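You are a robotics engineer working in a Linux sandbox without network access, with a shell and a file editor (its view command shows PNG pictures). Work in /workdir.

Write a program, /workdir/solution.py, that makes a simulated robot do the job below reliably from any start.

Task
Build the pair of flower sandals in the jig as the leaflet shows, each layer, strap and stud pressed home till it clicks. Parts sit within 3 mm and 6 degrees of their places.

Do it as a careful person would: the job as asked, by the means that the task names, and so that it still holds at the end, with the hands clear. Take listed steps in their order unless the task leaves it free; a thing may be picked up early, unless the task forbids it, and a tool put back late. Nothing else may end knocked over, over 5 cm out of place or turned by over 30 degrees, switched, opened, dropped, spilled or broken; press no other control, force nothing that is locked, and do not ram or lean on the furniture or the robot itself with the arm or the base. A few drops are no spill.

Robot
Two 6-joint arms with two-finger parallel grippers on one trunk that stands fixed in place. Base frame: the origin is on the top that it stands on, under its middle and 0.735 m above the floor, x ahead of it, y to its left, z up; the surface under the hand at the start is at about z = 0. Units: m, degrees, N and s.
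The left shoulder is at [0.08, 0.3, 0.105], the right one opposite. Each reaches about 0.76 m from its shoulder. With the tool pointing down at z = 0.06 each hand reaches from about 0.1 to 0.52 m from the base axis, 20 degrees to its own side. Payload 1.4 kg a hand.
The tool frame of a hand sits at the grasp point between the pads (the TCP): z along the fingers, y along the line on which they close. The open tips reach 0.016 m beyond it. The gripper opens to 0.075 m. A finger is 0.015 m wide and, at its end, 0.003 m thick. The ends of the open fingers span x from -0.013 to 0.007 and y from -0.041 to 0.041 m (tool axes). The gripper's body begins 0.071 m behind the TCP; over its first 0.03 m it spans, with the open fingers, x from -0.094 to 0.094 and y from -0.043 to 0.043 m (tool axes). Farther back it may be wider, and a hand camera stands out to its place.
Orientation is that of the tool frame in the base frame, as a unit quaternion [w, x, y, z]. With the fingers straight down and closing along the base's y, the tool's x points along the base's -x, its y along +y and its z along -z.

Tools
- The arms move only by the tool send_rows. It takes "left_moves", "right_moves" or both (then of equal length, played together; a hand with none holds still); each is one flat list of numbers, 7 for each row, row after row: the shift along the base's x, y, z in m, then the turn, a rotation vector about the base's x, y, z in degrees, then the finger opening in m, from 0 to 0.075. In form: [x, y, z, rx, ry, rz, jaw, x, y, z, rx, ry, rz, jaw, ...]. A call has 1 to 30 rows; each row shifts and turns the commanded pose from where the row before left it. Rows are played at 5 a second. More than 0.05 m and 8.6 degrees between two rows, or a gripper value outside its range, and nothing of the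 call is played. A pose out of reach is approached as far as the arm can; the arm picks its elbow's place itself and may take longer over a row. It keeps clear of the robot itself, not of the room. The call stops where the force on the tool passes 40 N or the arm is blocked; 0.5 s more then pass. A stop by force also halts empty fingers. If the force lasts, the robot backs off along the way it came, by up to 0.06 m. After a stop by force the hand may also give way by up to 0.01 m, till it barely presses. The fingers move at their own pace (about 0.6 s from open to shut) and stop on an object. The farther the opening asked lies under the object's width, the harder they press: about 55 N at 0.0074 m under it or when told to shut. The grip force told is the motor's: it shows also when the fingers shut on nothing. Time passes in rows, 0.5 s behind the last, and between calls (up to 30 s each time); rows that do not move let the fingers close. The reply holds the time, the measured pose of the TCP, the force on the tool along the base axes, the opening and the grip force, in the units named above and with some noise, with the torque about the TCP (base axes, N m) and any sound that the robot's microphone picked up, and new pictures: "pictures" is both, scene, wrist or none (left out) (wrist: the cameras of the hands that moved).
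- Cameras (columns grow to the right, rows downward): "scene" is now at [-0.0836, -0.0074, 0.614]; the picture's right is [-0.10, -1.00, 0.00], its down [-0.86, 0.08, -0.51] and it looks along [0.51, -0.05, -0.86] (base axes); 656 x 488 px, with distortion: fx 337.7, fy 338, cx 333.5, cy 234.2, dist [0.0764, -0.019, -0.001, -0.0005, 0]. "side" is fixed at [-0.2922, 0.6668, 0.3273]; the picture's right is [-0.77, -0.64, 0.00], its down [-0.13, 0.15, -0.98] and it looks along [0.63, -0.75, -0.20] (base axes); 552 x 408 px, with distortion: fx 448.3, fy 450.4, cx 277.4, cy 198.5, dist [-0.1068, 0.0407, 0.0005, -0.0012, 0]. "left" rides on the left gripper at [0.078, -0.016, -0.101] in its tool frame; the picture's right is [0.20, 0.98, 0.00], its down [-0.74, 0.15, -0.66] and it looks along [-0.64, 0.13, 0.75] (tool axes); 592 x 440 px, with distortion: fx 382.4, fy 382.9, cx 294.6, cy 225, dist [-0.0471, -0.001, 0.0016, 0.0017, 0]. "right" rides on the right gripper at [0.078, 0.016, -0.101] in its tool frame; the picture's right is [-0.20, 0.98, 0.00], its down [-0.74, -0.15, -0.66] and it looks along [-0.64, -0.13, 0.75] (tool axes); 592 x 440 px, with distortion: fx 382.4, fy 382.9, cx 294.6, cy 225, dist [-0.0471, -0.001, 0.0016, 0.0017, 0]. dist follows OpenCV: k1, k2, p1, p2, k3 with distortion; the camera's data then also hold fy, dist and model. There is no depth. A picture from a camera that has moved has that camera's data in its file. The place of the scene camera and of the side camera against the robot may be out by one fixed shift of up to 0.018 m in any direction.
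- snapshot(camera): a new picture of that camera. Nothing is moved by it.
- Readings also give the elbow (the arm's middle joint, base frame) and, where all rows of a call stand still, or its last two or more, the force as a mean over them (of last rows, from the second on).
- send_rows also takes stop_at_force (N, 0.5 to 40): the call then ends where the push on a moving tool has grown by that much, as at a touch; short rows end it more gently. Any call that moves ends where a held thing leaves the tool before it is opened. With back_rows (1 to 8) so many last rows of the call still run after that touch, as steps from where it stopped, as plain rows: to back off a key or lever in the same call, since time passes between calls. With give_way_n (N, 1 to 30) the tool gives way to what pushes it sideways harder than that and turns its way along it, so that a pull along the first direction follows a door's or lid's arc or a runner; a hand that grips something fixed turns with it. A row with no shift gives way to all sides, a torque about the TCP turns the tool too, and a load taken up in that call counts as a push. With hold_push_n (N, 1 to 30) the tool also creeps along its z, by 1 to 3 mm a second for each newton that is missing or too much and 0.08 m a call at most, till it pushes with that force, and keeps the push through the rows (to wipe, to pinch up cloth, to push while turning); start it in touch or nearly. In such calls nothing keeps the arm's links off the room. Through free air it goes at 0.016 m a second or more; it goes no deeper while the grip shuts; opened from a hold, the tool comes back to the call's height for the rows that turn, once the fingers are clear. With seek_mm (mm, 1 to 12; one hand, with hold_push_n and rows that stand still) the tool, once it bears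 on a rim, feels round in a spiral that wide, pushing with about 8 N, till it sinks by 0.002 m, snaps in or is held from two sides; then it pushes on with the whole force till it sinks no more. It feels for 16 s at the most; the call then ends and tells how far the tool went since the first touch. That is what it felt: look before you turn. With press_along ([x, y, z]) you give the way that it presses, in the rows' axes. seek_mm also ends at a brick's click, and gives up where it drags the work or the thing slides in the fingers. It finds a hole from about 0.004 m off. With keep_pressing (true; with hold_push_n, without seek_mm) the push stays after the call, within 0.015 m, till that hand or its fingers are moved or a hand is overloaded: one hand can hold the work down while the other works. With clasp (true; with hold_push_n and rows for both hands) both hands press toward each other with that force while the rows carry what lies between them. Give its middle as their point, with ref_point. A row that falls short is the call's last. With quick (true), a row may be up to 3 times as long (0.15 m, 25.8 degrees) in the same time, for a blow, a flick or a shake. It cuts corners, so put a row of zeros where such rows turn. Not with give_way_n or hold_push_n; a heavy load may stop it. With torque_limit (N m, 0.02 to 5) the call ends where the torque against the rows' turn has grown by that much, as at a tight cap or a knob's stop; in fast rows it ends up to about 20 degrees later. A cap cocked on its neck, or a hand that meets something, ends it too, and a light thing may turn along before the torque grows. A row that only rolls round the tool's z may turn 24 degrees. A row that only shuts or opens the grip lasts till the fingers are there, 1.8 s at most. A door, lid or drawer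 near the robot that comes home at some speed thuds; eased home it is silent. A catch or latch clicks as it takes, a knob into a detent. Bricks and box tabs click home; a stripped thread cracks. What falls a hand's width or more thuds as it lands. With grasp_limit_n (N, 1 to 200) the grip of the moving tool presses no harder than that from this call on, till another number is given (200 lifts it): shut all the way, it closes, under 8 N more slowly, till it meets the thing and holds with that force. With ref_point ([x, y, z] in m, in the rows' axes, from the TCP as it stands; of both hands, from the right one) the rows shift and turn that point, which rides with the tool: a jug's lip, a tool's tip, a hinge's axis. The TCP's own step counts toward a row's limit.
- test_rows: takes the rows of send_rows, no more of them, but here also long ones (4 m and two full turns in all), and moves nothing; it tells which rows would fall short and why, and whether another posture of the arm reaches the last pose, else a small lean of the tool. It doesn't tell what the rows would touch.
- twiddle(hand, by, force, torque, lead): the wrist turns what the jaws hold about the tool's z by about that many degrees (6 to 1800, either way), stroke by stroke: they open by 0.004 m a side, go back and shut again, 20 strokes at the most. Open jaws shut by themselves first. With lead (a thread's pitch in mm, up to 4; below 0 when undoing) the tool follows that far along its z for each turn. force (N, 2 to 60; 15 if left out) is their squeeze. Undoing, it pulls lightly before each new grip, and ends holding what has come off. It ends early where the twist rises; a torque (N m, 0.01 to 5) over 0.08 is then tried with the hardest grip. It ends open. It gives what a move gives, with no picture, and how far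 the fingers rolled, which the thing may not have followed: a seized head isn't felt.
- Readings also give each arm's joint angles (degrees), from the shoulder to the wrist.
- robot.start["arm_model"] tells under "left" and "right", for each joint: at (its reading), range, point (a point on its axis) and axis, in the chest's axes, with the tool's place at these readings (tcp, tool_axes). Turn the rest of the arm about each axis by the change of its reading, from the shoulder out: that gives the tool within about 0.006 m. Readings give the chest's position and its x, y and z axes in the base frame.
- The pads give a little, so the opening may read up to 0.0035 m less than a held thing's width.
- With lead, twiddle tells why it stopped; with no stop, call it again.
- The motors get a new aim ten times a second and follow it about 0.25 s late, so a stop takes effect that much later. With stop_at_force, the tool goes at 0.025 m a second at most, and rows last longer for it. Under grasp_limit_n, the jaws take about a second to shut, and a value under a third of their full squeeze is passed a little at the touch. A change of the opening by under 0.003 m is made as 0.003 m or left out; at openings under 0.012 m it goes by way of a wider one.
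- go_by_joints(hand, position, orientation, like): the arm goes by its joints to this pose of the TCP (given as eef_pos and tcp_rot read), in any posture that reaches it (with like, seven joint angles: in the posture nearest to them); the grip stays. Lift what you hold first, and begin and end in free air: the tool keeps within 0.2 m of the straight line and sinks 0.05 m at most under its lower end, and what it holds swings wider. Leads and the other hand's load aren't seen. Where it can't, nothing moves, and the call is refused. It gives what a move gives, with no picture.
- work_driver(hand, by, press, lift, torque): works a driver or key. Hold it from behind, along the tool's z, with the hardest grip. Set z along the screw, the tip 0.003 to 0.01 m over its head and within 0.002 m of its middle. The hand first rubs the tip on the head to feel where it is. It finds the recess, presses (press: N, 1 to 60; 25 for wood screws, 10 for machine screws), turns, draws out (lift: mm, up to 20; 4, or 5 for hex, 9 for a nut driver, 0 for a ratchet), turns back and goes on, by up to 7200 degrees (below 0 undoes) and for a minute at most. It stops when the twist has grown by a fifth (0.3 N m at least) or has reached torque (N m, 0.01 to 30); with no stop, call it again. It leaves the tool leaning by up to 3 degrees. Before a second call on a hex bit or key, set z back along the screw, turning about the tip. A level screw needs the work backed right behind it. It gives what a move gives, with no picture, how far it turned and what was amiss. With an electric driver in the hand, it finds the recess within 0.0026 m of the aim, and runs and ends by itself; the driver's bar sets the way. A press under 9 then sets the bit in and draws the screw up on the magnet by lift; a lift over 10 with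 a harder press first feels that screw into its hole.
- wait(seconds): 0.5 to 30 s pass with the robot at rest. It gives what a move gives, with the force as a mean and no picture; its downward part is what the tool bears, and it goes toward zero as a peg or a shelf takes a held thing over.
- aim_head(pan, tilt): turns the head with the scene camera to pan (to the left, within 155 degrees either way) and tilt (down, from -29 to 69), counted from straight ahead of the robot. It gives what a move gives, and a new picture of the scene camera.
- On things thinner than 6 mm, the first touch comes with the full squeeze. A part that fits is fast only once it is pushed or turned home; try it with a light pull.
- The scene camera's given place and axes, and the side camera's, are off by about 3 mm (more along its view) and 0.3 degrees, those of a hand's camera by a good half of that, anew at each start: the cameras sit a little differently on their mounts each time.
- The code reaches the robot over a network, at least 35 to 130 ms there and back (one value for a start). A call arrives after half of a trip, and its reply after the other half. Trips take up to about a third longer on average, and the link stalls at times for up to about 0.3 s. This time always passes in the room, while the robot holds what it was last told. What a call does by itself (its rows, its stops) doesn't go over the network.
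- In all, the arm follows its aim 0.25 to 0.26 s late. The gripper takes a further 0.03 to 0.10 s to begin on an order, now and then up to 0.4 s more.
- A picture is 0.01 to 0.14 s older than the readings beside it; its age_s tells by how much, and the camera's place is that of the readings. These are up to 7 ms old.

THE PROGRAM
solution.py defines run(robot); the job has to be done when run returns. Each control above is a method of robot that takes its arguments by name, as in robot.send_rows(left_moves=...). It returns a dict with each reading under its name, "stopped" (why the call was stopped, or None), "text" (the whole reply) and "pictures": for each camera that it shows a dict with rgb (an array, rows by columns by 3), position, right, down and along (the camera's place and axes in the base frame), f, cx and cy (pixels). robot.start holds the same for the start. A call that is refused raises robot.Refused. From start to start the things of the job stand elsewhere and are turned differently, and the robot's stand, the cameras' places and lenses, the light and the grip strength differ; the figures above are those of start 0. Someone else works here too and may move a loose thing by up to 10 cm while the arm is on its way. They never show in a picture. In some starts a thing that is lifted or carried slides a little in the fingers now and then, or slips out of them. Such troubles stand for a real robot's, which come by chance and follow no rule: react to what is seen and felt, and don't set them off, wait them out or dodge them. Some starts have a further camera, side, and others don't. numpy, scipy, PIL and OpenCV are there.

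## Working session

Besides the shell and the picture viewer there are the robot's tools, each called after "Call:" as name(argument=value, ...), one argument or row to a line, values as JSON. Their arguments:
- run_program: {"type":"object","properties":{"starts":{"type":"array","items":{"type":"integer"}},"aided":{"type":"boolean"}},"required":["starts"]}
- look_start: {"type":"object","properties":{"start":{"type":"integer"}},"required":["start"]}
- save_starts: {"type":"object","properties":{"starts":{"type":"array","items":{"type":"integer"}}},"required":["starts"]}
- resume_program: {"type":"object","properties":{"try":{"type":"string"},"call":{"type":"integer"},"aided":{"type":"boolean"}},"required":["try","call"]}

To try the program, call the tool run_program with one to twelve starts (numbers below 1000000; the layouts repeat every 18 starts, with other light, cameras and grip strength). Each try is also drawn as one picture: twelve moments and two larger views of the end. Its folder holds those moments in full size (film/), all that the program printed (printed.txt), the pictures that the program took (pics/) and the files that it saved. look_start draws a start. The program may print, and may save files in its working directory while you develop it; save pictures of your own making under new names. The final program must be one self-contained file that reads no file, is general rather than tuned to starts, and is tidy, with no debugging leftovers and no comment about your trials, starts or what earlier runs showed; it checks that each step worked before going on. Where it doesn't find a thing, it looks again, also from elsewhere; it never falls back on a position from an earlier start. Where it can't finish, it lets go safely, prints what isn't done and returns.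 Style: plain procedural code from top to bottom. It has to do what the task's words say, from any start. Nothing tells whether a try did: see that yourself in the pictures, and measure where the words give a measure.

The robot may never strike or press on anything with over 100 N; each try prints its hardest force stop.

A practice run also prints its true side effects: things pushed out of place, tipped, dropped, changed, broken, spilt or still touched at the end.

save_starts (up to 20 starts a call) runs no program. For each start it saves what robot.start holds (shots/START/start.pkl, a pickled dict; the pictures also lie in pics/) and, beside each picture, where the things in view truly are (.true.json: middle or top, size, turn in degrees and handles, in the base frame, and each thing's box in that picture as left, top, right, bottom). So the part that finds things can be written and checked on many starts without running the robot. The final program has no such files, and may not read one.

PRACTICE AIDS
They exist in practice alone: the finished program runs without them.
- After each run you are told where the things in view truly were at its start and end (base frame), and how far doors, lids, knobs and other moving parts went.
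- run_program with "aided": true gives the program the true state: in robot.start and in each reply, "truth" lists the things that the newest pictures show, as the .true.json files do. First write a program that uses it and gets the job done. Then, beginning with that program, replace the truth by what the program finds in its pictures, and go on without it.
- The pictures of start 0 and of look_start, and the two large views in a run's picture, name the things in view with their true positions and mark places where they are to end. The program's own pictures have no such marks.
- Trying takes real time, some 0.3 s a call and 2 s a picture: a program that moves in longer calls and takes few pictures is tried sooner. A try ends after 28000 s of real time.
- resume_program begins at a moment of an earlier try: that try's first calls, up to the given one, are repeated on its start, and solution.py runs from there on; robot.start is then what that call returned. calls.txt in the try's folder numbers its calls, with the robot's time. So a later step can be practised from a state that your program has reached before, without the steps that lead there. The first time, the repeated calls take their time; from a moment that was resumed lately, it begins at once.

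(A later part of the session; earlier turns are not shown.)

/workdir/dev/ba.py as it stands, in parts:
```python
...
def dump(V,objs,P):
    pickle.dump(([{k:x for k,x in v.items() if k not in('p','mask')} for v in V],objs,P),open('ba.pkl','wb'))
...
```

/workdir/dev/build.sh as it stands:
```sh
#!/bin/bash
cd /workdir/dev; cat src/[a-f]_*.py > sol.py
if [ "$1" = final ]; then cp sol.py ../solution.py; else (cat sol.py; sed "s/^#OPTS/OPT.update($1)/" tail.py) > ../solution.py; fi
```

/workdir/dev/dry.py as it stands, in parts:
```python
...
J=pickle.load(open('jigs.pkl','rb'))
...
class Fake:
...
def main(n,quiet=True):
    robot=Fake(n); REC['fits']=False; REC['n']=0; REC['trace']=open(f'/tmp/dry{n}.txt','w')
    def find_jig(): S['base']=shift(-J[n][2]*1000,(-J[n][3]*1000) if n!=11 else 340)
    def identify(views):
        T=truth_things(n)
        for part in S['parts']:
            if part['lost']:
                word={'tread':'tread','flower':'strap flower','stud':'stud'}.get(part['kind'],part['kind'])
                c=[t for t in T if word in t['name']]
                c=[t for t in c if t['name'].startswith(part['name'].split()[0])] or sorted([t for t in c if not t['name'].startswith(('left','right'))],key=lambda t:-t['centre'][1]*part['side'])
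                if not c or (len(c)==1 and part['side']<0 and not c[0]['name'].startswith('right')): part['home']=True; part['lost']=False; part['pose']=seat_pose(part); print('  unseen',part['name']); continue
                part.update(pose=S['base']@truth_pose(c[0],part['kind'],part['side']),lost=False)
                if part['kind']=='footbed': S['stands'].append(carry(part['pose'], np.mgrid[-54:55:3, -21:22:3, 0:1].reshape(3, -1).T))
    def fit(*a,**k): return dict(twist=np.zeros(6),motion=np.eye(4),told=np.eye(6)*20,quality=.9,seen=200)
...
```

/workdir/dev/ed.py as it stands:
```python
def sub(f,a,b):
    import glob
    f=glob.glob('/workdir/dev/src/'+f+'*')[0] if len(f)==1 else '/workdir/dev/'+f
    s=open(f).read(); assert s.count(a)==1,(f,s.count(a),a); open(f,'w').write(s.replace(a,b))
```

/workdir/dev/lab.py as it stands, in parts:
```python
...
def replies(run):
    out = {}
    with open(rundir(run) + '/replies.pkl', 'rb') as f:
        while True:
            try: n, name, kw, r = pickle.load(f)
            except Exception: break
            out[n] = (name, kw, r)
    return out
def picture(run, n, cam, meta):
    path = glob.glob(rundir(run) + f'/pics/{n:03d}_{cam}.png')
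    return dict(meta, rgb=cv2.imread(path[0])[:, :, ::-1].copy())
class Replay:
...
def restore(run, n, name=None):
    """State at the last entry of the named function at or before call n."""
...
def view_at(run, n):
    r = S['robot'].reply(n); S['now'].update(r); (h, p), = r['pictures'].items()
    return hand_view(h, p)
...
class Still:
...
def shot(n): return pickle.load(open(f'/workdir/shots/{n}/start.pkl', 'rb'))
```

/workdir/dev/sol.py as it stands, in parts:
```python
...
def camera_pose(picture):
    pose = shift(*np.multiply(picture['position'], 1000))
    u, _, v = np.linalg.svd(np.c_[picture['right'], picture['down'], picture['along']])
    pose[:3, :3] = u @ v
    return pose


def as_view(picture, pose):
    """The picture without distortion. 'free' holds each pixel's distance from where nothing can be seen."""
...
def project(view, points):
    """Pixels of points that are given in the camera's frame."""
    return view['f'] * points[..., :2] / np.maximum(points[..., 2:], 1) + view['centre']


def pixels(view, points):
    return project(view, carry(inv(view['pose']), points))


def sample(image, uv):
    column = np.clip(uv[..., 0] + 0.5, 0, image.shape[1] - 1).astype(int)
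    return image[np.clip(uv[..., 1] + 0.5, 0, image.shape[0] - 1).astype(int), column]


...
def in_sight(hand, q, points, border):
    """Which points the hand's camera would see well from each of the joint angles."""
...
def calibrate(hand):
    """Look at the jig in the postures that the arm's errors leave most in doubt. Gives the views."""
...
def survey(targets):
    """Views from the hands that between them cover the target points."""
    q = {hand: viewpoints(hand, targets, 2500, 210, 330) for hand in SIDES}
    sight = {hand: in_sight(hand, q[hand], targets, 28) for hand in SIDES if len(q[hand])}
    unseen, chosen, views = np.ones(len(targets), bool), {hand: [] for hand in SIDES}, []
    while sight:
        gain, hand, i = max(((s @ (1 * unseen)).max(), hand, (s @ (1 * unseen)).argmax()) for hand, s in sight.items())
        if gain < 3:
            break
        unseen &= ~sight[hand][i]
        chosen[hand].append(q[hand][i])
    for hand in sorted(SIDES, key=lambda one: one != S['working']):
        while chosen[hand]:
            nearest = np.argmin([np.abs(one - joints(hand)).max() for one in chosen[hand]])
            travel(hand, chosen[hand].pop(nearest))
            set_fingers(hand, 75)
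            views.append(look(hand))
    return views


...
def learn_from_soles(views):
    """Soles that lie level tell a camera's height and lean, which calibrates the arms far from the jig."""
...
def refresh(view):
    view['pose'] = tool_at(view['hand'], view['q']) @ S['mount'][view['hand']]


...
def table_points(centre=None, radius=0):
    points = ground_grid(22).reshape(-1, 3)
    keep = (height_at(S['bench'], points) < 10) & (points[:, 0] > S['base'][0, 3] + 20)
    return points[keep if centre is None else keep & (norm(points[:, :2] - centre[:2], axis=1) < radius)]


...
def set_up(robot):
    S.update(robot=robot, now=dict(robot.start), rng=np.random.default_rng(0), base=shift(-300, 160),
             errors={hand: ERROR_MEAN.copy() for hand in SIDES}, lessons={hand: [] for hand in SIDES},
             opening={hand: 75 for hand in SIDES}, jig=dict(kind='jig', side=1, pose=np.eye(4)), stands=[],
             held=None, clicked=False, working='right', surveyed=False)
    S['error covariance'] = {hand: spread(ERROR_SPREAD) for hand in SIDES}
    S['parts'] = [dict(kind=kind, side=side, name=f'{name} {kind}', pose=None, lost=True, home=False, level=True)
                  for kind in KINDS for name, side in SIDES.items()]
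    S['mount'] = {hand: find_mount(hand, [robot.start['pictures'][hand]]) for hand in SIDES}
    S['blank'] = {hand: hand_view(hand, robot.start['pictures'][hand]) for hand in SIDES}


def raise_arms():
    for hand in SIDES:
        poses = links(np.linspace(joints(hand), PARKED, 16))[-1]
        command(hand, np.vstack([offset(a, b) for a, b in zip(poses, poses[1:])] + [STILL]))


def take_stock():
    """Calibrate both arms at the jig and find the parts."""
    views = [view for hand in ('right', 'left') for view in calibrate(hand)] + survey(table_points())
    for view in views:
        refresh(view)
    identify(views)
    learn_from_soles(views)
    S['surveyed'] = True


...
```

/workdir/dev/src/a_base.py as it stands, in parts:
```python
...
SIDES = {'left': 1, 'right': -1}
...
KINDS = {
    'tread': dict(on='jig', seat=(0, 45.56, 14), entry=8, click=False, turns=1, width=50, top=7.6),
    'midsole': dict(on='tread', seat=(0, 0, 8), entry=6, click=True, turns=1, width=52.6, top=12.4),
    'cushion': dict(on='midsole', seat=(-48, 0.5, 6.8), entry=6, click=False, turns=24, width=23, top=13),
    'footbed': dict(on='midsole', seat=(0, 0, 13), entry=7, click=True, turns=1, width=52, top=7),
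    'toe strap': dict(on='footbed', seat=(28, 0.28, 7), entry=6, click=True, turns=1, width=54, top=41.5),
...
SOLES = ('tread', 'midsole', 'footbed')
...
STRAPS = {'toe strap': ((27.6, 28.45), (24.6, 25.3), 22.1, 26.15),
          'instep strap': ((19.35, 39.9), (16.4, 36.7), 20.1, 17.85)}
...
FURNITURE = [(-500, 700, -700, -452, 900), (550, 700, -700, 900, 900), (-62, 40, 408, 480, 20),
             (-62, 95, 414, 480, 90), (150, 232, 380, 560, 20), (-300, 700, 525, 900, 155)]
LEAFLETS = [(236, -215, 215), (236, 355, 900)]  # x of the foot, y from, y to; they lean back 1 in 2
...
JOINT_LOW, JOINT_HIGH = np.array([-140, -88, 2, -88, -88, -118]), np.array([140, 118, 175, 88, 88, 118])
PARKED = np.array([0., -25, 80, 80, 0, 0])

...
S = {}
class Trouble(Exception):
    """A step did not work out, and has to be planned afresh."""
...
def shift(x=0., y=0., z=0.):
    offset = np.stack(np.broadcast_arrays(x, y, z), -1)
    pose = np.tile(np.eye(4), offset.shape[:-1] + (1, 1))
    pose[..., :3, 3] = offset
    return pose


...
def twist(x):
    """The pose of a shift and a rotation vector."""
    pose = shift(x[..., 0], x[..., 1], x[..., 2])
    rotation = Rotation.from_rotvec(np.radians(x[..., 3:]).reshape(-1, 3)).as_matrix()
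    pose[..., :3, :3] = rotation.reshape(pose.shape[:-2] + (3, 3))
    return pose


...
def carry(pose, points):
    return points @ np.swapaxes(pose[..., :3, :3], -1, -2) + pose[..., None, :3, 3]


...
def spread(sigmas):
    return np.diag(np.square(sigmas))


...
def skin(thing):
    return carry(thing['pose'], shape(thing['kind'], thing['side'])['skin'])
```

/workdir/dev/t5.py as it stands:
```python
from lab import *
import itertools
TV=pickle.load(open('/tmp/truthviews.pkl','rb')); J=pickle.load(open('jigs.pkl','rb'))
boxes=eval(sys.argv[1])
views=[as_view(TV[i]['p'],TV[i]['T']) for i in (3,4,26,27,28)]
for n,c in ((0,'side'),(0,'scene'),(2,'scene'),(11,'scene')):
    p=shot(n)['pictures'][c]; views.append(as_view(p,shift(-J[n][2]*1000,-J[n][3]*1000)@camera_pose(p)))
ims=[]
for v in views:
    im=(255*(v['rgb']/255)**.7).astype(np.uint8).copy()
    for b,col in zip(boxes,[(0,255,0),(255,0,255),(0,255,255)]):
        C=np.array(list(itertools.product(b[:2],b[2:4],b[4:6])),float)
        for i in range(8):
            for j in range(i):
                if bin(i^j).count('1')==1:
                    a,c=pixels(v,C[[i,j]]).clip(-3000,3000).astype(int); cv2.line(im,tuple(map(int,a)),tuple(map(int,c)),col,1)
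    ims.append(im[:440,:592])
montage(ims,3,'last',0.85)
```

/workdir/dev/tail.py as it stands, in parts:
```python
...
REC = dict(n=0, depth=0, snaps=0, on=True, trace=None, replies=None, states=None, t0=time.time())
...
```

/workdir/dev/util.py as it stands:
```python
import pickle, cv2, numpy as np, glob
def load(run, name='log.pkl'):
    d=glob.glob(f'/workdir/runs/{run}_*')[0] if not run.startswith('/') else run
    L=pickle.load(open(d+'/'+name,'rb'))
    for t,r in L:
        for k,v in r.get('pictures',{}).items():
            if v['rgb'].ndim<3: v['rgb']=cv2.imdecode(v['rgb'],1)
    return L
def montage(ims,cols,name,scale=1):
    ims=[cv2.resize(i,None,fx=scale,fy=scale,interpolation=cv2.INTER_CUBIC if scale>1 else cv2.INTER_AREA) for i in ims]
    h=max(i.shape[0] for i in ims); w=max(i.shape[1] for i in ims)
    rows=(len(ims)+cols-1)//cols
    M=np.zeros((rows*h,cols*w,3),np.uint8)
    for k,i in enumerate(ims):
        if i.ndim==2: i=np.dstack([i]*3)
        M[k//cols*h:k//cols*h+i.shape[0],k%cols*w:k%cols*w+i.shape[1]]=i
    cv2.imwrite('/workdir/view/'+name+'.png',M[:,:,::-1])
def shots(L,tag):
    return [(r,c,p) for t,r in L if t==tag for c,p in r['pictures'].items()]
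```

Call:
run_program(
  starts=[0,11],
  aided=true,
)

```text
start 0: the program ran to its end; ended at 211 s after 83 calls; force stops 0; side effects: none; picture: runs/014_start0/film.png
truly, at the start (base frame, m): left tread sole middle [0.18, 0.13, 0.007], turned -180.0 degrees; heel cushion middle [0.146, -0.003, 0.007], turned -145.0 degrees; strap flower middle [0.577, 0.236, 0.003], turned 67.0 degrees; right tread sole middle [0.204, -0.21, 0.007], turned -7.0 degrees; heel cushion middle [0.357, 0.096, 0.007], turned 61.0 degrees; strap flower middle [0.405, 0.212, 0.003], turned 99.0 degrees; left midsole middle [0.465, 0.13, 0.009], turned 0.0 degrees; left footbed middle [0.235, 0.268, 0.016], turned -19.0 degrees; left toe strap middle [0.373, 0.307, 0.011], turned 91.0 degrees; left instep strap middle [0.518, 0.215, 0.011], turned -86.0 degrees; flower stud middle [0.45, 0.035, 0.006], turned -87.0 degrees; right midsole middle [0.43, -0.213, 0.009], turned 5.0 degrees; right footbed middle [0.234, -0.342, 0.016], turned -11.0 degrees; right toe strap middle [0.468, -0.413, 0.011], turned 120.0 degrees; right instep strap middle [0.426, -0.317, 0.011], turned 80.0 degrees; flower stud middle [0.435, -0.089, 0.006], turned 95.0 degrees
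truly, at the end (base frame, m): left tread sole middle [0.18, 0.13, 0.007], turned -180.0 degrees; heel cushion middle [0.146, -0.003, 0.007], turned -145.0 degrees; strap flower middle [0.577, 0.236, 0.003], turned 67.0 degrees; right tread sole middle [0.204, -0.21, 0.007], turned -7.0 degrees; heel cushion middle [0.357, 0.096, 0.007], turned 61.0 degrees; strap flower middle [0.405, 0.212, 0.003], turned 99.0 degrees; left midsole middle [0.465, 0.13, 0.009], turned 0.0 degrees; left footbed middle [0.235, 0.268, 0.016], turned -19.0 degrees; left toe strap middle [0.373, 0.307, 0.011], turned 91.0 degrees; left instep strap middle [0.518, 0.215, 0.011], turned -86.0 degrees; flower stud middle [0.45, 0.035, 0.006], turned -87.0 degrees; right midsole middle [0.43, -0.213, 0.009], turned 5.0 degrees; right footbed middle [0.234, -0.342, 0.016], turned -11.0 degrees; right toe strap middle [0.468, -0.413, 0.011], turned 120.0 degrees; right instep strap middle [0.426, -0.317, 0.011], turned 80.0 degrees; flower stud middle [0.435, -0.089, 0.006], turned 95.0 degrees
Not done: left tread, right tread, left midsole, right midsole, left cushion, right cushion, left footbed, right footbed, left toe strap, right toe strap, left instep strap, right instep strap, left flower, right flower, left stud, right stud

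start 11: the program ran to its end; ended at 165 s after 70 calls; force stops 0; side effects: none; picture: runs/014_start11/film.png
truly, at the start (base frame, m): left tread sole middle [0.25, -0.158, 0.007], turned 1.0 degrees; heel cushion middle [0.463, -0.321, 0.007], turned -30.0 degrees; strap flower middle [0.458, 0.006, 0.003], turned 73.0 degrees; right tread sole middle [0.281, -0.495, 0.007], turned -159.0 degrees; heel cushion middle [0.613, -0.633, 0.007], turned 155.0 degrees; strap flower middle [0.438, -0.372, 0.003], turned -92.0 degrees; left midsole middle [0.465, -0.17, 0.009], turned 0.0 degrees; left footbed middle [0.285, -0.07, 0.016], turned 0.0 degrees; left toe strap middle [0.466, -0.082, 0.011], turned -20.0 degrees; left instep strap middle [0.104, -0.008, 0.011], turned -100.0 degrees; flower stud middle [0.367, 0.031, 0.006], turned 57.0 degrees; right midsole middle [0.437, -0.481, 0.009], turned -92.0 degrees; right footbed middle [0.25, -0.627, 0.016], turned -9.0 degrees; right toe strap middle [0.449, -0.613, 0.011], turned -90.0 degrees; right instep strap middle [0.337, -0.727, 0.011], turned -172.0 degrees; flower stud middle [0.35, -0.165, 0.006], turned -10.0 degrees
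truly, at the end (base frame, m): left tread sole middle [0.25, -0.158, 0.007], turned 1.0 degrees; heel cushion middle [0.463, -0.321, 0.007], turned -30.0 degrees; strap flower middle [0.458, 0.006, 0.003], turned 73.0 degrees; right tread sole middle [0.281, -0.495, 0.007], turned -159.0 degrees; heel cushion middle [0.613, -0.633, 0.007], turned 155.0 degrees; strap flower middle [0.438, -0.372, 0.003], turned -92.0 degrees; left midsole middle [0.465, -0.17, 0.009], turned 0.0 degrees; left footbed middle [0.285, -0.07, 0.016], turned 0.0 degrees; left toe strap middle [0.466, -0.082, 0.011], turned -20.0 degrees; left instep strap middle [0.104, -0.008, 0.011], turned -100.0 degrees; flower stud middle [0.367, 0.031, 0.006], turned 57.0 degrees; right midsole middle [0.437, -0.481, 0.009], turned -92.0 degrees; right footbed middle [0.25, -0.627, 0.016], turned -9.0 degrees; right toe strap middle [0.449, -0.613, 0.011], turned -90.0 degrees; right instep strap middle [0.337, -0.727, 0.011], turned -172.0 degrees; flower stud middle [0.35, -0.165, 0.006], turned -10.0 degrees
Not done: left tread, right tread, left midsole, right midsole, left cushion, right cushion, left footbed, right footbed, left toe strap, right toe strap, left instep strap, right instep strap, left flower, right flower, left stud, right stud
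```

```bash
cd /workdir/runs; grep -v travel 014_start0/trace.txt | cut -c1-170; grep -v travel 014_start11/trace.txt | cut -c1-170; ls 014_start0 014_start0/pics | head -20
```

```text
   0    0.0 fit finger 2 q=0.96 n=126 [ 2.4  1.  -1.5  0.   0.   0. ]
   0    0.0 fit finger 2 q=0.95 n=128 [-0.5  0.1  0.2  0.   0.1  0.1]
   2    7.8 find_jig
   3    7.8 base [-307.5   47.5    0. ]
   3    7.8 take_stock
   3    7.8   calibrate right
   5   11.6     fit jig 1 q=0.81 n=530 [  7.7 -12.  -10.2  -0.2   2.8   4.4]
   7   18.5     fit jig 1 q=0.85 n=548 [-0.3  0.  -1.1 -1.1  0.4  0.3]
   9   21.8     fit jig 1 q=0.83 n=521 [-0.4 -0.3 -1.5  0.4 -0.3 -0. ]
  12   30.7     fit jig 1 q=0.84 n=548 [-1.   0.5 -0.1  0.  -0.   0.1]
  14   34.0     fit jig 1 q=0.76 n=566 [ 0.3  0.5  1.2 -0.  -0.2 -0.1]
  16   37.5     fit jig 1 q=0.85 n=548 [-0.3 -0.6 -0.3  0.   0.  -0.1]
  16   37.5   errors [ 0.7  0.7  0.1  4.7  1.8 -2.4  0.5  0.5 24.4 -4.5 -3.5  0.1 -1.1 -0.5 -0.   0.2 -0.  -0. ]
  16   37.5   calibrate left
  19   45.4     fit jig 1 q=0.79 n=582 [10.5 15.3 -0.1  3.8  1.9 -0.9]
  21   53.0     fit jig 1 q=0.75 n=524 [ 1.2  0.9  0.5  0.4 -0.5 -0.3]
  24   61.6     fit jig 1 q=0.82 n=494 [-0.9 -0.5  1.1 -0.3  0.4  0.4]
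  27   70.1     fit jig 1 q=0.77 n=594 [ 0.7 -0.6 -0.9 -0.2 -0.   0.1]
  30   79.1     fit jig 1 q=0.79 n=558 [ 0.1 -0.4  0.4 -0.1  0.   0. ]
  33   87.8     fit jig 1 q=0.83 n=513 [ 0.7  0.8  0.4  0.2 -0.1  0.2]
  33   87.8   errors [ -0.7   0.7  -0.1  -2.   -2.6   0.8   0.4   0.5  -5.  -10.4  -0.1  -0.2  -0.9  -0.2  -0.    0.2  -0.2  -0.1]
  33   87.8   survey array(1042, 3)
  34   89.9     fingers 75 -> 75.0 0.1
  36   92.5     fingers 75 -> 75.0 0.1
  38   96.9     fingers 75 -> 75.0 0.1
  40  103.5     fingers 75 -> 75.0 0.0
  42  108.1     fingers 75 -> 75.0 0.0
  44  111.2     fingers 75 -> 75.0 0.1
  46  115.4     fingers 75 -> 75.0 0.0
  48  118.0     fingers 75 -> 75.0 0.1
  50  121.6     fingers 75 -> 75.0 0.1
  52  124.8     fingers 75 -> 75.0 0.1
  54  130.4     fingers 75 -> 75.0 0.1
  56  132.7     fingers 75 -> 75.0 0.1
  59  140.1     fingers 75 -> 75.0 0.1
  61  142.1     fingers 75 -> 75.0 0.1
  63  145.3     fingers 75 -> 75.0 0.1
  65  147.5     fingers 75 -> 75.0 0.0
  67  150.5     fingers 75 -> 75.0 0.1
  69  152.9     fingers 75 -> 75.0 0.1
  71  156.1     fingers 75 -> 75.0 0.1
  73  159.7     fingers 75 -> 75.0 0.2
  75  163.3     fingers 75 -> 75.0 0.1
  77  165.7     fingers 75 -> 75.0 0.1
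  79  170.9     fingers 75 -> 75.0 0.0
  81  176.1     fingers 75 -> 75.0 0.2
  82  176.9   identify 26.1s
  82  176.9      left tread [-124.7  172.     0.    -0.    -0.  -179.8]
  82  176.9      right tread [-101.5 -168.9    0.     0.     0.    -6.9]
  82  176.9      left midsole [159.7 171.4   0.    0.    0.    0.1]
  82  176.9      right midsole [ 124.4 -171.3    0.     0.     0.     5.5]
  82  176.9      left cushion LOST
  82  176.9      right cushion LOST
  82  176.9      left footbed [-70.9 307.8  12.    0.    0.  -18.9]
  82  176.9      right footbed [ -71.4 -302.7   12.     0.     0.   -12.4]
  82  176.9      left toe strap [ 111.1 -322.8   55.9  -54.4  -80.5  -65.9]
  82  176.9      right toe strap LOST
  82  176.9      left instep strap [ 124.2 -290.1   54.8  -71.2  -74.3  -85.8]
  82  176.9      right instep strap [  89.8 -240.9   54.8  -21.4  -87.4   -1.7]
  82  176.9      left flower [-111.4  251.5   45.     0.     0.    -5.2]
  82  176.9      right flower LOST
  82  176.9      left stud [107.4  87.8  45.    0.    0.    0.3]
  82  176.9      right stud [97.2 53.3 45.   0.   0.  -0.4]
  82  176.9   errors [-0.7  0.7 -0.2 -2.1 -2.6  0.7  0.4  0.5 -5.1 -9.5  0.7  0.  -0.9 -0.3 -0.   0.3 -0.1 -0. ] 3.5s
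  82  176.9   errors [ 0.6  0.8 -0.1  4.8  1.9 -2.5  0.5  0.5 23.4 -4.3 -3.9  0.2 -1.  -0.5 -0.   0.7 -0.   0. ] 3.5s
  82  176.9 stand_down
  83  210.5 cpu 34.61476241 wall 159.47669219970703
   0    0.0 fit finger 2 q=0.97 n=128 [-1.3 -0.3 -0.7  0.1 -0.  -0.1]
   0    0.0 fit finger 2 q=0.98 n=129 [-1.6 -1.1 -3.5  0.   0.   0.1]
   2    7.8 find_jig
   3    7.8 base [-312.5  340.     0. ]
   3    7.8 take_stock
   3    7.8   calibrate right
   5   11.1     fit jig 1 q=0.87 n=504 [-1.3 -3.5 -5.1  1.1  0.3 -0.7]
   7   17.2     fit jig 1 q=0.85 n=547 [ 0.4 -1.8 -0.1 -0.5 -0.5 -0.4]
   9   20.1     fit jig 1 q=0.90 n=475 [-0.5 -1.   0.2 -1.   0.3  0.1]
  12   30.3     fit jig 1 q=0.88 n=469 [-0.4  1.6 -0.8 -0.3  0.1 -0.2]
  14   33.8     fit jig 1 q=0.88 n=557 [ 0.2  1.1 -0.6  0.5 -0.2 -0.3]
  17   42.9     fit jig 1 q=0.81 n=539 [ 0.3 -0.2 -0.4  0.2  0.1  0.4]
  17   42.9   errors [-0.   0.7  0.1 -0.6 -0.6  1.   0.4  0.5  7.4 -2.1 -0.9 -0.3 -1.3 -0.4 -0.   0.6 -0.1  0.1]
  17   42.9   calibrate left
  17   42.9   errors [0.  0.  0.  0.  0.  0.  0.6 0.6 0.  0.  0.  0.  0.  0.  0.  0.  0.  0. ]
  17   42.9   survey array(1061, 3)
  18   44.6     fingers 75 -> 75.1 0.0
  20   47.6     fingers 75 -> 75.1 0.1
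  22   50.4     fingers 75 -> 75.1 0.0
  24   53.2     fingers 75 -> 75.1 0.1
  26   56.2     fingers 75 -> 75.1 0.1
  28   59.0     fingers 75 -> 75.1 0.1
  30   61.3     fingers 75 -> 75.1 0.0
  32   64.3     fingers 75 -> 75.1 0.0
  34   67.1     fingers 75 -> 75.1 0.0
  36   73.9     fingers 75 -> 75.1 0.0
  38   76.8     fingers 75 -> 75.1 0.0
  40   80.8     fingers 75 -> 75.1 0.0
  42   83.6     fingers 75 -> 75.1 0.1
  44   86.2     fingers 75 -> 75.1 0.1
  46   89.8     fingers 75 -> 75.1 0.0
  48   92.0     fingers 75 -> 75.1 0.1
  50   95.2     fingers 75 -> 75.1 0.0
  52  100.4     fingers 75 -> 75.1 0.0
  54  103.3     fingers 75 -> 75.1 0.2
  57  111.9     fingers 75 -> 75.1 0.1
  60  119.7     fingers 75 -> 75.1 0.0
  62  122.1     fingers 75 -> 75.1 0.1
  64  125.1     fingers 75 -> 75.1 0.0
  66  127.4     fingers 75 -> 75.1 0.0
  68  131.9     fingers 75 -> 75.1 0.0
  69  132.7   identify 25.1s
  69  132.7      left tread [-55.2 183.7   0.    0.    0.    0.7]
  69  132.7      right tread [ -23.8 -155.5    0.    -0.    -0.  -159.1]
  69  132.7      left midsole [160.6 171.    0.    0.    0.   -0.2]
  69  132.7      right midsole [ 134.3 -139.4    0.    -0.    -0.   -91.9]
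  69  132.7      left cushion [113.5  59.2  45.    0.    0.   -0.3]
  69  132.7      right cushion LOST
  69  132.7      left footbed [-24.6 276.2   0.    0.    0.   -5.4]
  69  132.7      right footbed [ -55.7 -289.7   12.     0.     0.    -9.6]
  69  132.7      left toe strap LOST
  69  132.7      right toe strap [111.  196.8  55.9  32.7 -87.3  45.5]
  69  132.7      left instep strap LOST
  69  132.7      right instep strap LOST
  69  132.7      left flower [92.4 13.6 45.   0.   0.  47.5]
  69  132.7      right flower [ 207.5 -173.4   45.     0.     0.    69.4]
  69  132.7      left stud [ 22.2 374.6  45.    0.    0.   -0.2]
  69  132.7      right stud [ 34.8 343.9  45.    0.    0.    0.8]
  69  132.7   errors [ 1.5  0.   0.7 -0.7 -0.7  4.7  0.5  0.6 -0.2  2.4 -3.2 -0.   0.1 -0.1 -0.   0.2 -0.   0. ] 3.1s
  69  132.7   errors [-0.1  1.3 -0.  -0.7 -0.5  0.8  0.4  0.5  7.1 -1.1 -0.2 -0.1 -1.5 -0.5  0.1  1.  -0.   0.1] 3.1s
  69  132.7 stand_down
  70  164.8 cpu 32.134479761 wall 129.92146229743958
014_start0:
calls.txt
film
film.png
index.pkl
pics
printed.txt
replies.pkl
solution.py
start.pkl
states.pkl
trace.txt

014_start0/pics:
000_left.json
000_left.png
000_right.json
000_right.png
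000_scene.json
000_scene.png
```

```bash
cd /workdir/dev; python - <<'EOF'
from ed import sub
sub('a',"PARKED = np.array([0., -25, 80, 80, 0, 0])","PARKED = np.array([0., -25, 62, 70, 0, 0])")
sub('f',"""    views = [view for hand in ('right', 'left') for view in calibrate(hand)] + survey(table_points())
    for view in views:
        refresh(view)
    identify(views)
    learn_from_soles(views)
    S['surveyed'] = True
""","""    views = {hand: calibrate(hand) for hand in SIDES}
    S['hands'] = [hand for hand in SIDES if len(views[hand]) > 3]
    if not S['hands']:
        raise Trouble('the hand cameras cannot make out the jig')
    views = [view for hand in S['hands'] for view in views[hand]] + survey(table_points())
    S['surveyed'] = True
    for view in views:
        refresh(view)
    identify(views, SOLES)
    learn_from_soles(views)
    identify(views, KINDS)
""")
sub('f',"working='right'","working='left'")
sub('f',"PARKED, 16))","PARKED, 24))")
sub('d',"""def identify(views):
    \"\"\"Find the parts that are lost in the views.\"\"\"
    for kind in KINDS:""","""def identify(views, kinds):
    \"\"\"Find the parts that are lost in the views.\"\"\"
    for kind in kinds:""")
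sub('d',"                identify(views)","                identify(views, KINDS)")
sub('d',"for hand in SIDES}\n    sight = {hand: in_sight(hand, q[hand], targets, 28) for hand in SIDES if len(q[hand])}","for hand in S['hands']}\n    sight = {hand: in_sight(hand, q[hand], targets, 28) for hand in q if len(q[hand])}")
sub('dry.py',"def identify(views):","def identify(views,kinds):")
EOF
./build.sh parts=0
cat >> lab.py <<'EOF'
def rundir(run):
    if isinstance(run,str) and '_' in run: return '/workdir/runs/'+run.replace('_','_start').zfill(9+len(run.split('_')[1]))
    return sorted(glob.glob(f'/workdir/runs/{int(run):03d}_*'))[0]
def all_truth(run):
    T={}
    for t in pickle.load(open(rundir(run)+'/start.pkl','rb')).get('truth',[]): T[t['name'],tuple(t['centre'])]=t
    for n,(name,kw,r) in replies(run).items():
        for t in r.get('truth') or []: T[t['name'],tuple(t['centre'])]=t
    return list(T.values())
def survey_views(run):
    restore(run,10**6,'survey'); S['hands']=[h for h in SIDES if S['lessons'][h]]
    R=S['robot'].R; views=[view_at(run,n) for n in R if R[n][1].get('pictures')=='wrist']
    return [v for v in views if v['hand'] in S['hands']]
EOF
cat > t7.py <<'EOF'
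from lab import *
import time
REC['fits']=False
def match(part,T,off):
    word={'flower':'strap flower'}.get(part['kind'],part['kind'])
    c=[t for t in T if word in t['name'] and (t['name'].startswith(part['name'].split()[0]) or not t['name'].startswith(('left','right')))]
    mid=carry(part['pose'],np.array([[0,0,17.5 if part['kind'] in STRAPS else 0]]))[0]
    t=min(c,key=lambda t:norm(np.array(t['centre'][:2])*1000+off-mid[:2])); return t,mid[:2]-np.array(t['centre'][:2])*1000-off
def evaluate(run,verbose=False):
    views=survey_views(run); T=all_truth(run); S['surveyed']=True; REC['trace']=open('/dev/null','w'); t0=time.time()
    identify(views,SOLES); learn_from_soles(views); identify(views,KINDS)
    off=np.median([match(p,T,np.zeros(2))[1] for p in S['parts'] if p['kind'] in SOLES and not p['lost']],0)
    out=[]
    for p in S['parts']:
        if p['lost']: out.append(p['name']+' LOST'); continue
        t,e=match(p,T,off); P=p['pose']
        if p['kind'] in STRAPS: yaw=np.degrees(np.arctan2(P[1,2],P[0,2]))+p['side']*(81 if p['kind']=='toe strap' else 85.6)
        else: yaw=np.degrees(np.arctan2(P[1,0],P[0,0]))
        per=360/KINDS[p['kind']]['turns']; dy=(yaw-t['yaw']+per/2)%per-per/2 if per>20 else 0
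        z=skin(p)[:,2].min()
        if verbose or norm(e)>4 or abs(dy)>7 or abs(z-12*(p['kind']=='footbed'))>1.5: out.append(f"{p['name']} e={e} yaw {dy:.0f} z {z:.0f}")
    print(run,len(views),'views',f'{time.time()-t0:.0f}s',off,'; '.join(out),flush=True)
    pickle.dump(({k:v for k,v in S.items() if k not in('robot','blank')},off),open(f'/tmp/layout{run.split("_")[1]}.pkl','wb'))
    return views
if __name__=='__main__':
    for run in sys.argv[1:]: evaluate(run)
EOF
python t7.py 14_0 > /tmp/a.txt 2>&1 & python t7.py 14_11; wait; cat /tmp/a.txt
```

```text
Traceback (most recent call last):
  File "/workdir/dev/t7.py", line 26, in <module>
    for run in sys.argv[1:]: evaluate(run)
                             ~~~~~~~~^^^^^
  File "/workdir/dev/t7.py", line 10, in evaluate
    views=survey_views(run); T=all_truth(run); S['surveyed']=True; REC['trace']=open('/dev/null','w'); t0=time.time()
  File "/workdir/dev/lab.py", line 72, in survey_views
    R=S['robot'].R; views=[view_at(run,n) for n in R if R[n][1].get('pictures')=='wrist']
                           ~~~~~~~^^^^^^^
  File "/workdir/dev/lab.py", line 47, in view_at
    r = S['robot'].reply(n); S['now'].update(r); (h, p), = r['pictures'].items()
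  File "/workdir/dev/lab.py", line 27, in reply
    return dict(r, pictures={c: picture(self.run, n, c, p) for c, p in r['pictures'].items()})
                                ~~~~~~~^^^^^^^^^^^^^^^^^^^
  File "/workdir/dev/lab.py", line 19, in picture
    return dict(meta, rgb=cv2.imread(path[0])[:, :, ::-1].copy())
                                     ~~~~^^^
IndexError: list index out of rangeTraceback (most recent call last):
  File "/workdir/dev/t7.py", line 26, in <module>
    for run in sys.argv[1:]: evaluate(run)
                             ~~~~~~~~^^^^^
  File "/workdir/dev/t7.py", line 10, in evaluate
    views=survey_views(run); T=all_truth(run); S['surveyed']=True; REC['trace']=open('/dev/null','w'); t0=time.time()
  File "/workdir/dev/lab.py", line 72, in survey_views
    R=S['robot'].R; views=[view_at(run,n) for n in R if R[n][1].get('pictures')=='wrist']
                           ~~~~~~~^^^^^^^
  File "/workdir/dev/lab.py", line 47, in view_at
    r = S['robot'].reply(n); S['now'].update(r); (h, p), = r['pictures'].items()
  File "/workdir/dev/lab.py", line 27, in reply
    return dict(r, pictures={c: picture(self.run, n, c, p) for c, p in r['pictures'].items()})
                                ~~~~~~~^^^^^^^^^^^^^^^^^^^
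  File "/workdir/dev/lab.py", line 19, in picture
    return dict(meta, rgb=cv2.imread(path[0])[:, :, ::-1].copy())
                                     ~~~~^^^
IndexError: list index out of range
```

```bash
cd /workdir/runs/014_start0; ls pics | tr '\n' ' '; head -8 calls.txt; tail -3 calls.txt
```

```text
000_left.json 000_left.png 000_right.json 000_right.png 000_scene.json 000_scene.png 000_side.json 000_side.png 004_scene.json 004_scene.png 006_right.json 006_right.png 009_right.json 009_right.png 011_right.json 011_right.png 015_right.json 015_right.png 017_right.json 017_right.png 020_right.json 020_right.png 024_left.json 024_left.png 027_left.json 027_left.png 031_left.json 031_left.png 035_left.json 035_left.png 039_left.json 039_left.png 043_left.json 043_left.png 045_left.json 045_left.png 048_left.json 048_left.png 050_left.json 050_left.png 054_left.json 054_left.png 056_left.json 056_left.png 059_left.json 059_left.png 061_left.json 061_left.png 064_left.json 064_left.png 066_left.json 066_left.png 069_left.json 069_left.png 071_left.json 071_left.png 074_left.json 074_left.png 078_right.json 078_right.png 080_right.json 080_right.png 082_right.json 082_right.png 085_right.json 085_right.png 087_right.json 087_right.png 089_right.json 089_right.png 092_right.json 092_right.png 094_right.json 094_right.png 096_right.json 096_right.png 099_right.json 099_right.png 101_right.json 101_right.png 104_right.json 104_right.png 1 4.0 s send_rows
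2 7.8 s send_rows
3 7.9 s snapshot
4 10.8 s send_rows
5 11.6 s send_rows
6 17.7 s send_rows
7 18.5 s send_rows
8 21.1 s send_rows
81 176.1 s send_rows
82 176.9 s send_rows
83 210.5 s send_rows
```

```bash
cd /workdir/dev; python - <<'EOF'
from ed import sub
sub('lab.py',"""    path = glob.glob(rundir(run) + f'/pics/{n:03d}_{cam}.png')
    return dict(meta, rgb=cv2.imread(path[0])[:, :, ::-1].copy())""","""    return dict(meta, rgb=cv2.imread(picture_files(run)[n, cam])[:, :, ::-1].copy())
@lru_cache(None)
def picture_files(run):
    out, R = {}, replies(run)
    for cam in ('left', 'right', 'scene', 'side'):
        files = sorted(glob.glob(rundir(run) + f'/pics/*_{cam}.png'), key=lambda f: int(os.path.basename(f).split('_')[0]))
        files = [f for f in files if not os.path.basename(f).startswith('000')]
        out.update({(n, cam): f for n, f in zip([n for n in R if cam in R[n][2]['pictures']], files)})
    return out""")
EOF
python t7.py 14_0 > /tmp/a.txt 2>&1 & python t7.py 14_11; wait; cat /tmp/a.txt
```

```text
14_11 26 views 17s [-304.8  341.2] right cushion e=[ 0.5 -5. ] yaw 0 z 0; left instep strap e=[-1.6  4.5] yaw 0 z -0; right instep strap e=[-0.6 -6.2] yaw 1 z -0
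14_0 36 views 22s [-305.5   41.3] 
```

```bash
cd /workdir/dev; ./build.sh parts=0; cat > t8.py <<'EOF'
from dry import *
from scipy.optimize import least_squares
REC['fits']=False
out={}
for n in range(18):
    set_up(Still(shot(n))); p=S['now']['pictures']['scene']
    d=json.load(open(f'/workdir/shots/{n}/pics/000_scene.true.json')); d=d.get('things',d) if isinstance(d,dict) else d
    d=[t for t in d if any(w in t['name'] for w in('cushion','stud','flower'))or 1]
    K=np.array([[p['f'],0,p['cx']],[0,p['fy'],p['cy']],[0,0,1]]); C=camera_pose(p)
    P=np.array([t['centre'] for t in d])*1000; uv=np.array([[(t['box'][0]+t['box'][2])/2,(t['box'][1]+t['box'][3])/2] for t in d])
    w=np.array([1/max(t['size'][:2])*.025 for t in d]).clip(0,1)
    def res(x):
        c=carry(inv(C@twist(x)),P); u=cv2.projectPoints(c,np.zeros(3),np.zeros(3),K,np.array(p['dist'],float))[0][:,0]
        return np.r_[((u-uv)*w[:,None]).ravel(),x[:3]/15,x[3:]/.3]
    x=least_squares(res,np.zeros(6),loss='soft_l1').x
    if n==11: out[n]=(0,0,.3048,-.3412); continue
    S['base']=shift(-J[n][2]*1000,-J[n][3]*1000)
    v=as_view(p,S['base']@C@twist(x))
    f=fit([v],[S['jig']],np.eye(4),spread((10,10,.1,.1,.1,.3)),count=1500)
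    j=(inv(S['base'])@f['motion'])[:2,3]; out[n]=(0,0,j[0]/1000,j[1]/1000); print(n,x[:3],j,round(f['quality'],2))
pickle.dump(out,open('jigs2.pkl','wb'))
EOF
python t8.py
```

```text
0 [-6.5  0.7  2.2] [306.1 -40. ] 0.67
1 [4.7 4.6 2.4] [306.3 -38.6] 0.59Traceback (most recent call last):
  File "/workdir/dev/t8.py", line 10, in <module>
    P=np.array([t['centre'] for t in d])*1000; uv=np.array([[(t['box'][0]+t['box'][2])/2,(t['box'][1]+t['box'][3])/2] for t in d])
                                                              ~^^^^^^^
KeyError: 'box'
```

```bash
cd /workdir/dev; sed -i "s/d=\[t for t in d if any.*/d=[t for t in d if 'box' in t]/" t8.py; python t8.py | tr '\n' ';'; sed -i "s/jigs.pkl/jigs2.pkl/; s/(-J\[n\]\[3\]\*1000) if n!=11 else 340/-J[n][3]*1000/" dry.py; sed -i "s/jigs.pkl/jigs2.pkl/" t5.py
cat > t9.py <<'EOF'
from lab import *
import itertools
ims=[]
def line(im,v,a,b,col):
    P=carry(inv(v['pose']),np.linspace(a,b,60)); P=P[P[:,2]>20]
    if len(P)>1: cv2.polylines(im,[project(v,P).clip(-3000,3000).astype(np.int32)],False,col,1)
C=[]
for run in ('14_0','14_11'):
    for v in survey_views(run):
        refresh(v)
        for k,tg in enumerate([(240,215,0),(240,-215,0),(240,355,0)]):
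            uv=pixels(v,np.array([tg],float))[0]
            if sample(v['free'],uv)>25 and carry(inv(v['pose']),np.array([tg],float))[0,2]>0: C.append((k,norm(v['pose'][:3,3]-tg),v))
C.sort(key=lambda c:c[:2])
for k in range(3):
  for _,_,v in [c for c in C if c[0]==k][:3]:
    im=(255*(v['rgb']/255)**.7).astype(np.uint8).copy()
    for x0,y0,y1 in LEAFLETS:
        Q=np.array([(x0,y0,0),(x0,y1,0),(x0+145,y1,290),(x0+145,y0,290)],float)
        for a,b in zip(Q,np.roll(Q,1,0)): line(im,v,a,b,(0,255,0))
    x0,x1,y0,y1,h=FURNITURE[4]
    Q=np.array([(x0,y0,0),(x0,y1,0),(x1,y1,0),(x1,y0,0)],float)
    for a,b in zip(Q,np.roll(Q,1,0)): line(im,v,a,b,(255,0,255))
    ims.append(im[:365])
montage(ims,3,'leaf',0.85)
EOF
python t9.py
```

```text
0 [-6.5  0.7  2.2] [306.1 -40. ] 0.67;1 [4.7 4.6 2.4] [306.3 -38.6] 0.59;2 [ 4.8 -3.9  1. ] [ 307.  -340.3] 0.72;3 [-5.5 10.5 -1.2] [ 256.4 -189.9] 0.72;4 [-5.3  1.8  6.2] [ 257.2 -139.8] 0.66;5 [ 9.4 -3.2 -6. ] [307.4 -39.6] 0.6;6 [-9.5 -4.3 -3.7] [306.1 -39.8] 0.65;7 [-10.5   0.5   0.9] [305.7 -39.1] 0.57;8 [ 5.1  1.9 -2.1] [308.1 -38.4] 0.54;9 [-2.2 -8.  12.7] [307.2 -40. ] 0.61;10 [4.7 7.6 0.7] [305.6  10.9] 0.58;12 [12.  -6.8  3.5] [ 307.4 -140.8] 0.66;13 [11.  -4.8  5.2] [306.9 -40. ] 0.61;14 [-1.5 -3.4  5.2] [306.  -39.1] 0.67;15 [-6.4 -0.2  5.1] [ 306.1 -139.6] 0.71;16 [-3.2 -4.   0.7] [306.5 -39.2] 0.58;17 [-2.6  6.4 -1.9] [307.9 -39.4] 0.57;
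```

View /workdir/view/leaf.png

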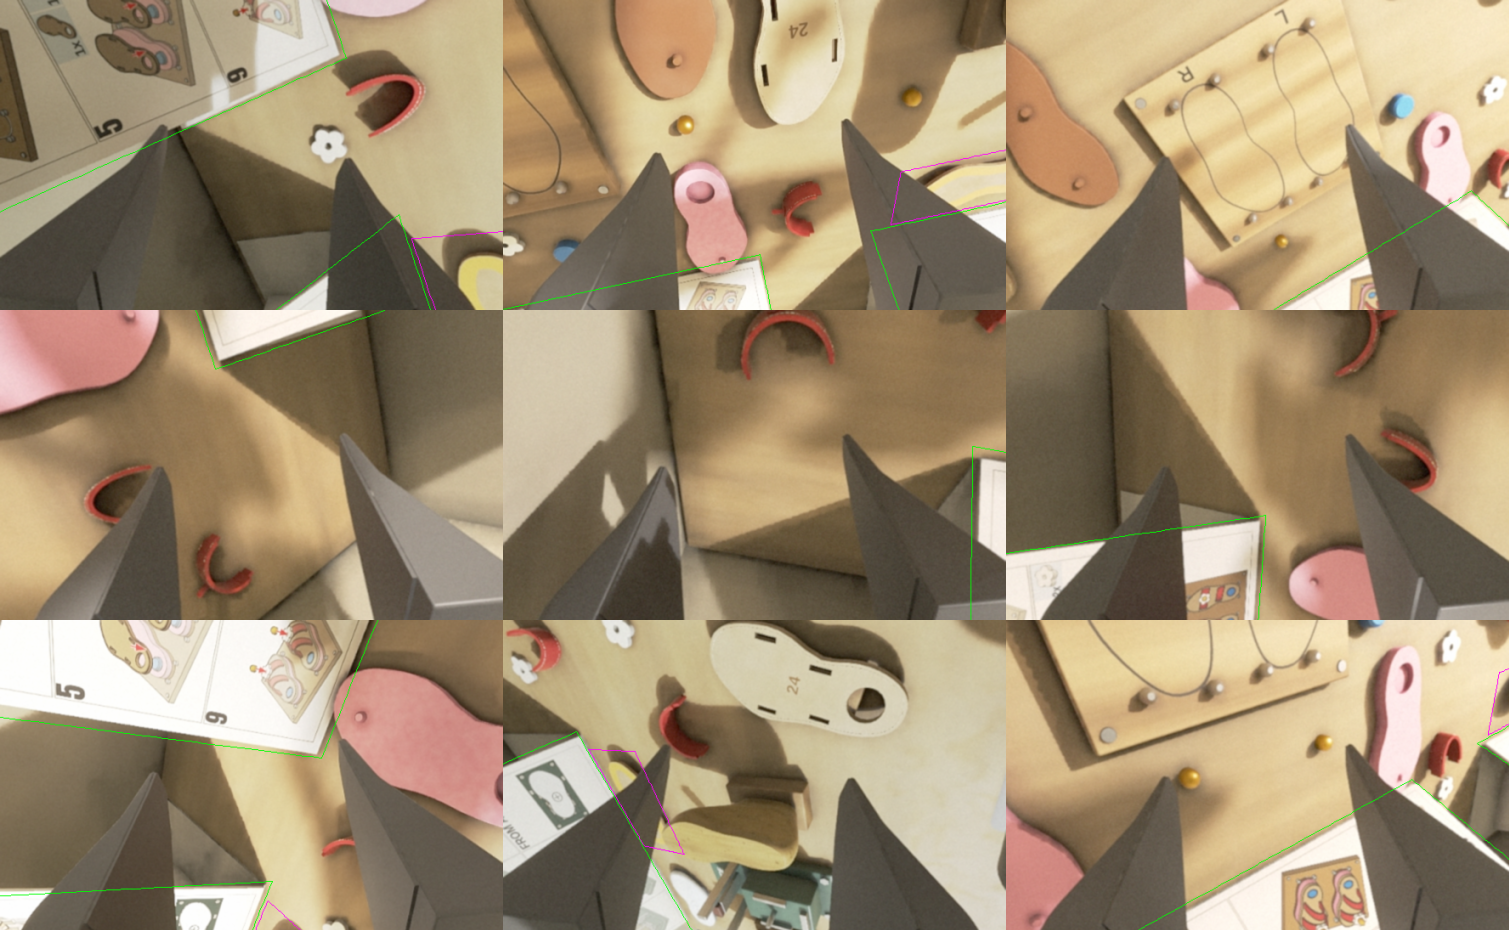

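```bash
cd /workdir/dev; cat >> t9.py <<'EOF'
VV=[c[2] for k in range(3) for c in [c for c in C if c[0]==k][:3]]
def ground(i,x,y):
    v=VV[i]; uv=np.array([(x-503*(i%3))/.85,(y-310*(i//3))/.85]); r=v['pose'][:3,:3]@np.r_[(uv-v['centre'])/v['f'],1]; e=v['pose'][:3,3]; return (e-r*e[2]/r[2])[:2]
print('corner',ground(4,686,546),'right wall',ground(4,655,320),'back',ground(4,830,566),'pic4',ground(3,370,315),ground(3,390,480),ground(3,350,542),ground(3,255,615),'pic1',ground(0,238,240),ground(0,335,232),'leaf',ground(3,219,361),ground(4,978,458),ground(0,338,52),ground(6,317,752),ground(6,266,886))
EOF
python t9.py
```

```text
corner [ 456.6 -459.3] right wall [ 177.7 -457.4] back [ 442.6 -272.2] pic4 [ 452.7 -209.8] [ 444.2 -412.3] [ 345.9 -453.1] [ 190.3 -449.3] pic1 [432.8 362.9] [300.6 365.6] leaf [ 241.7 -209.6] [ 245.6 -205.4] [240.5 208.3] [242.  212.3] [240.6 365.8]
```

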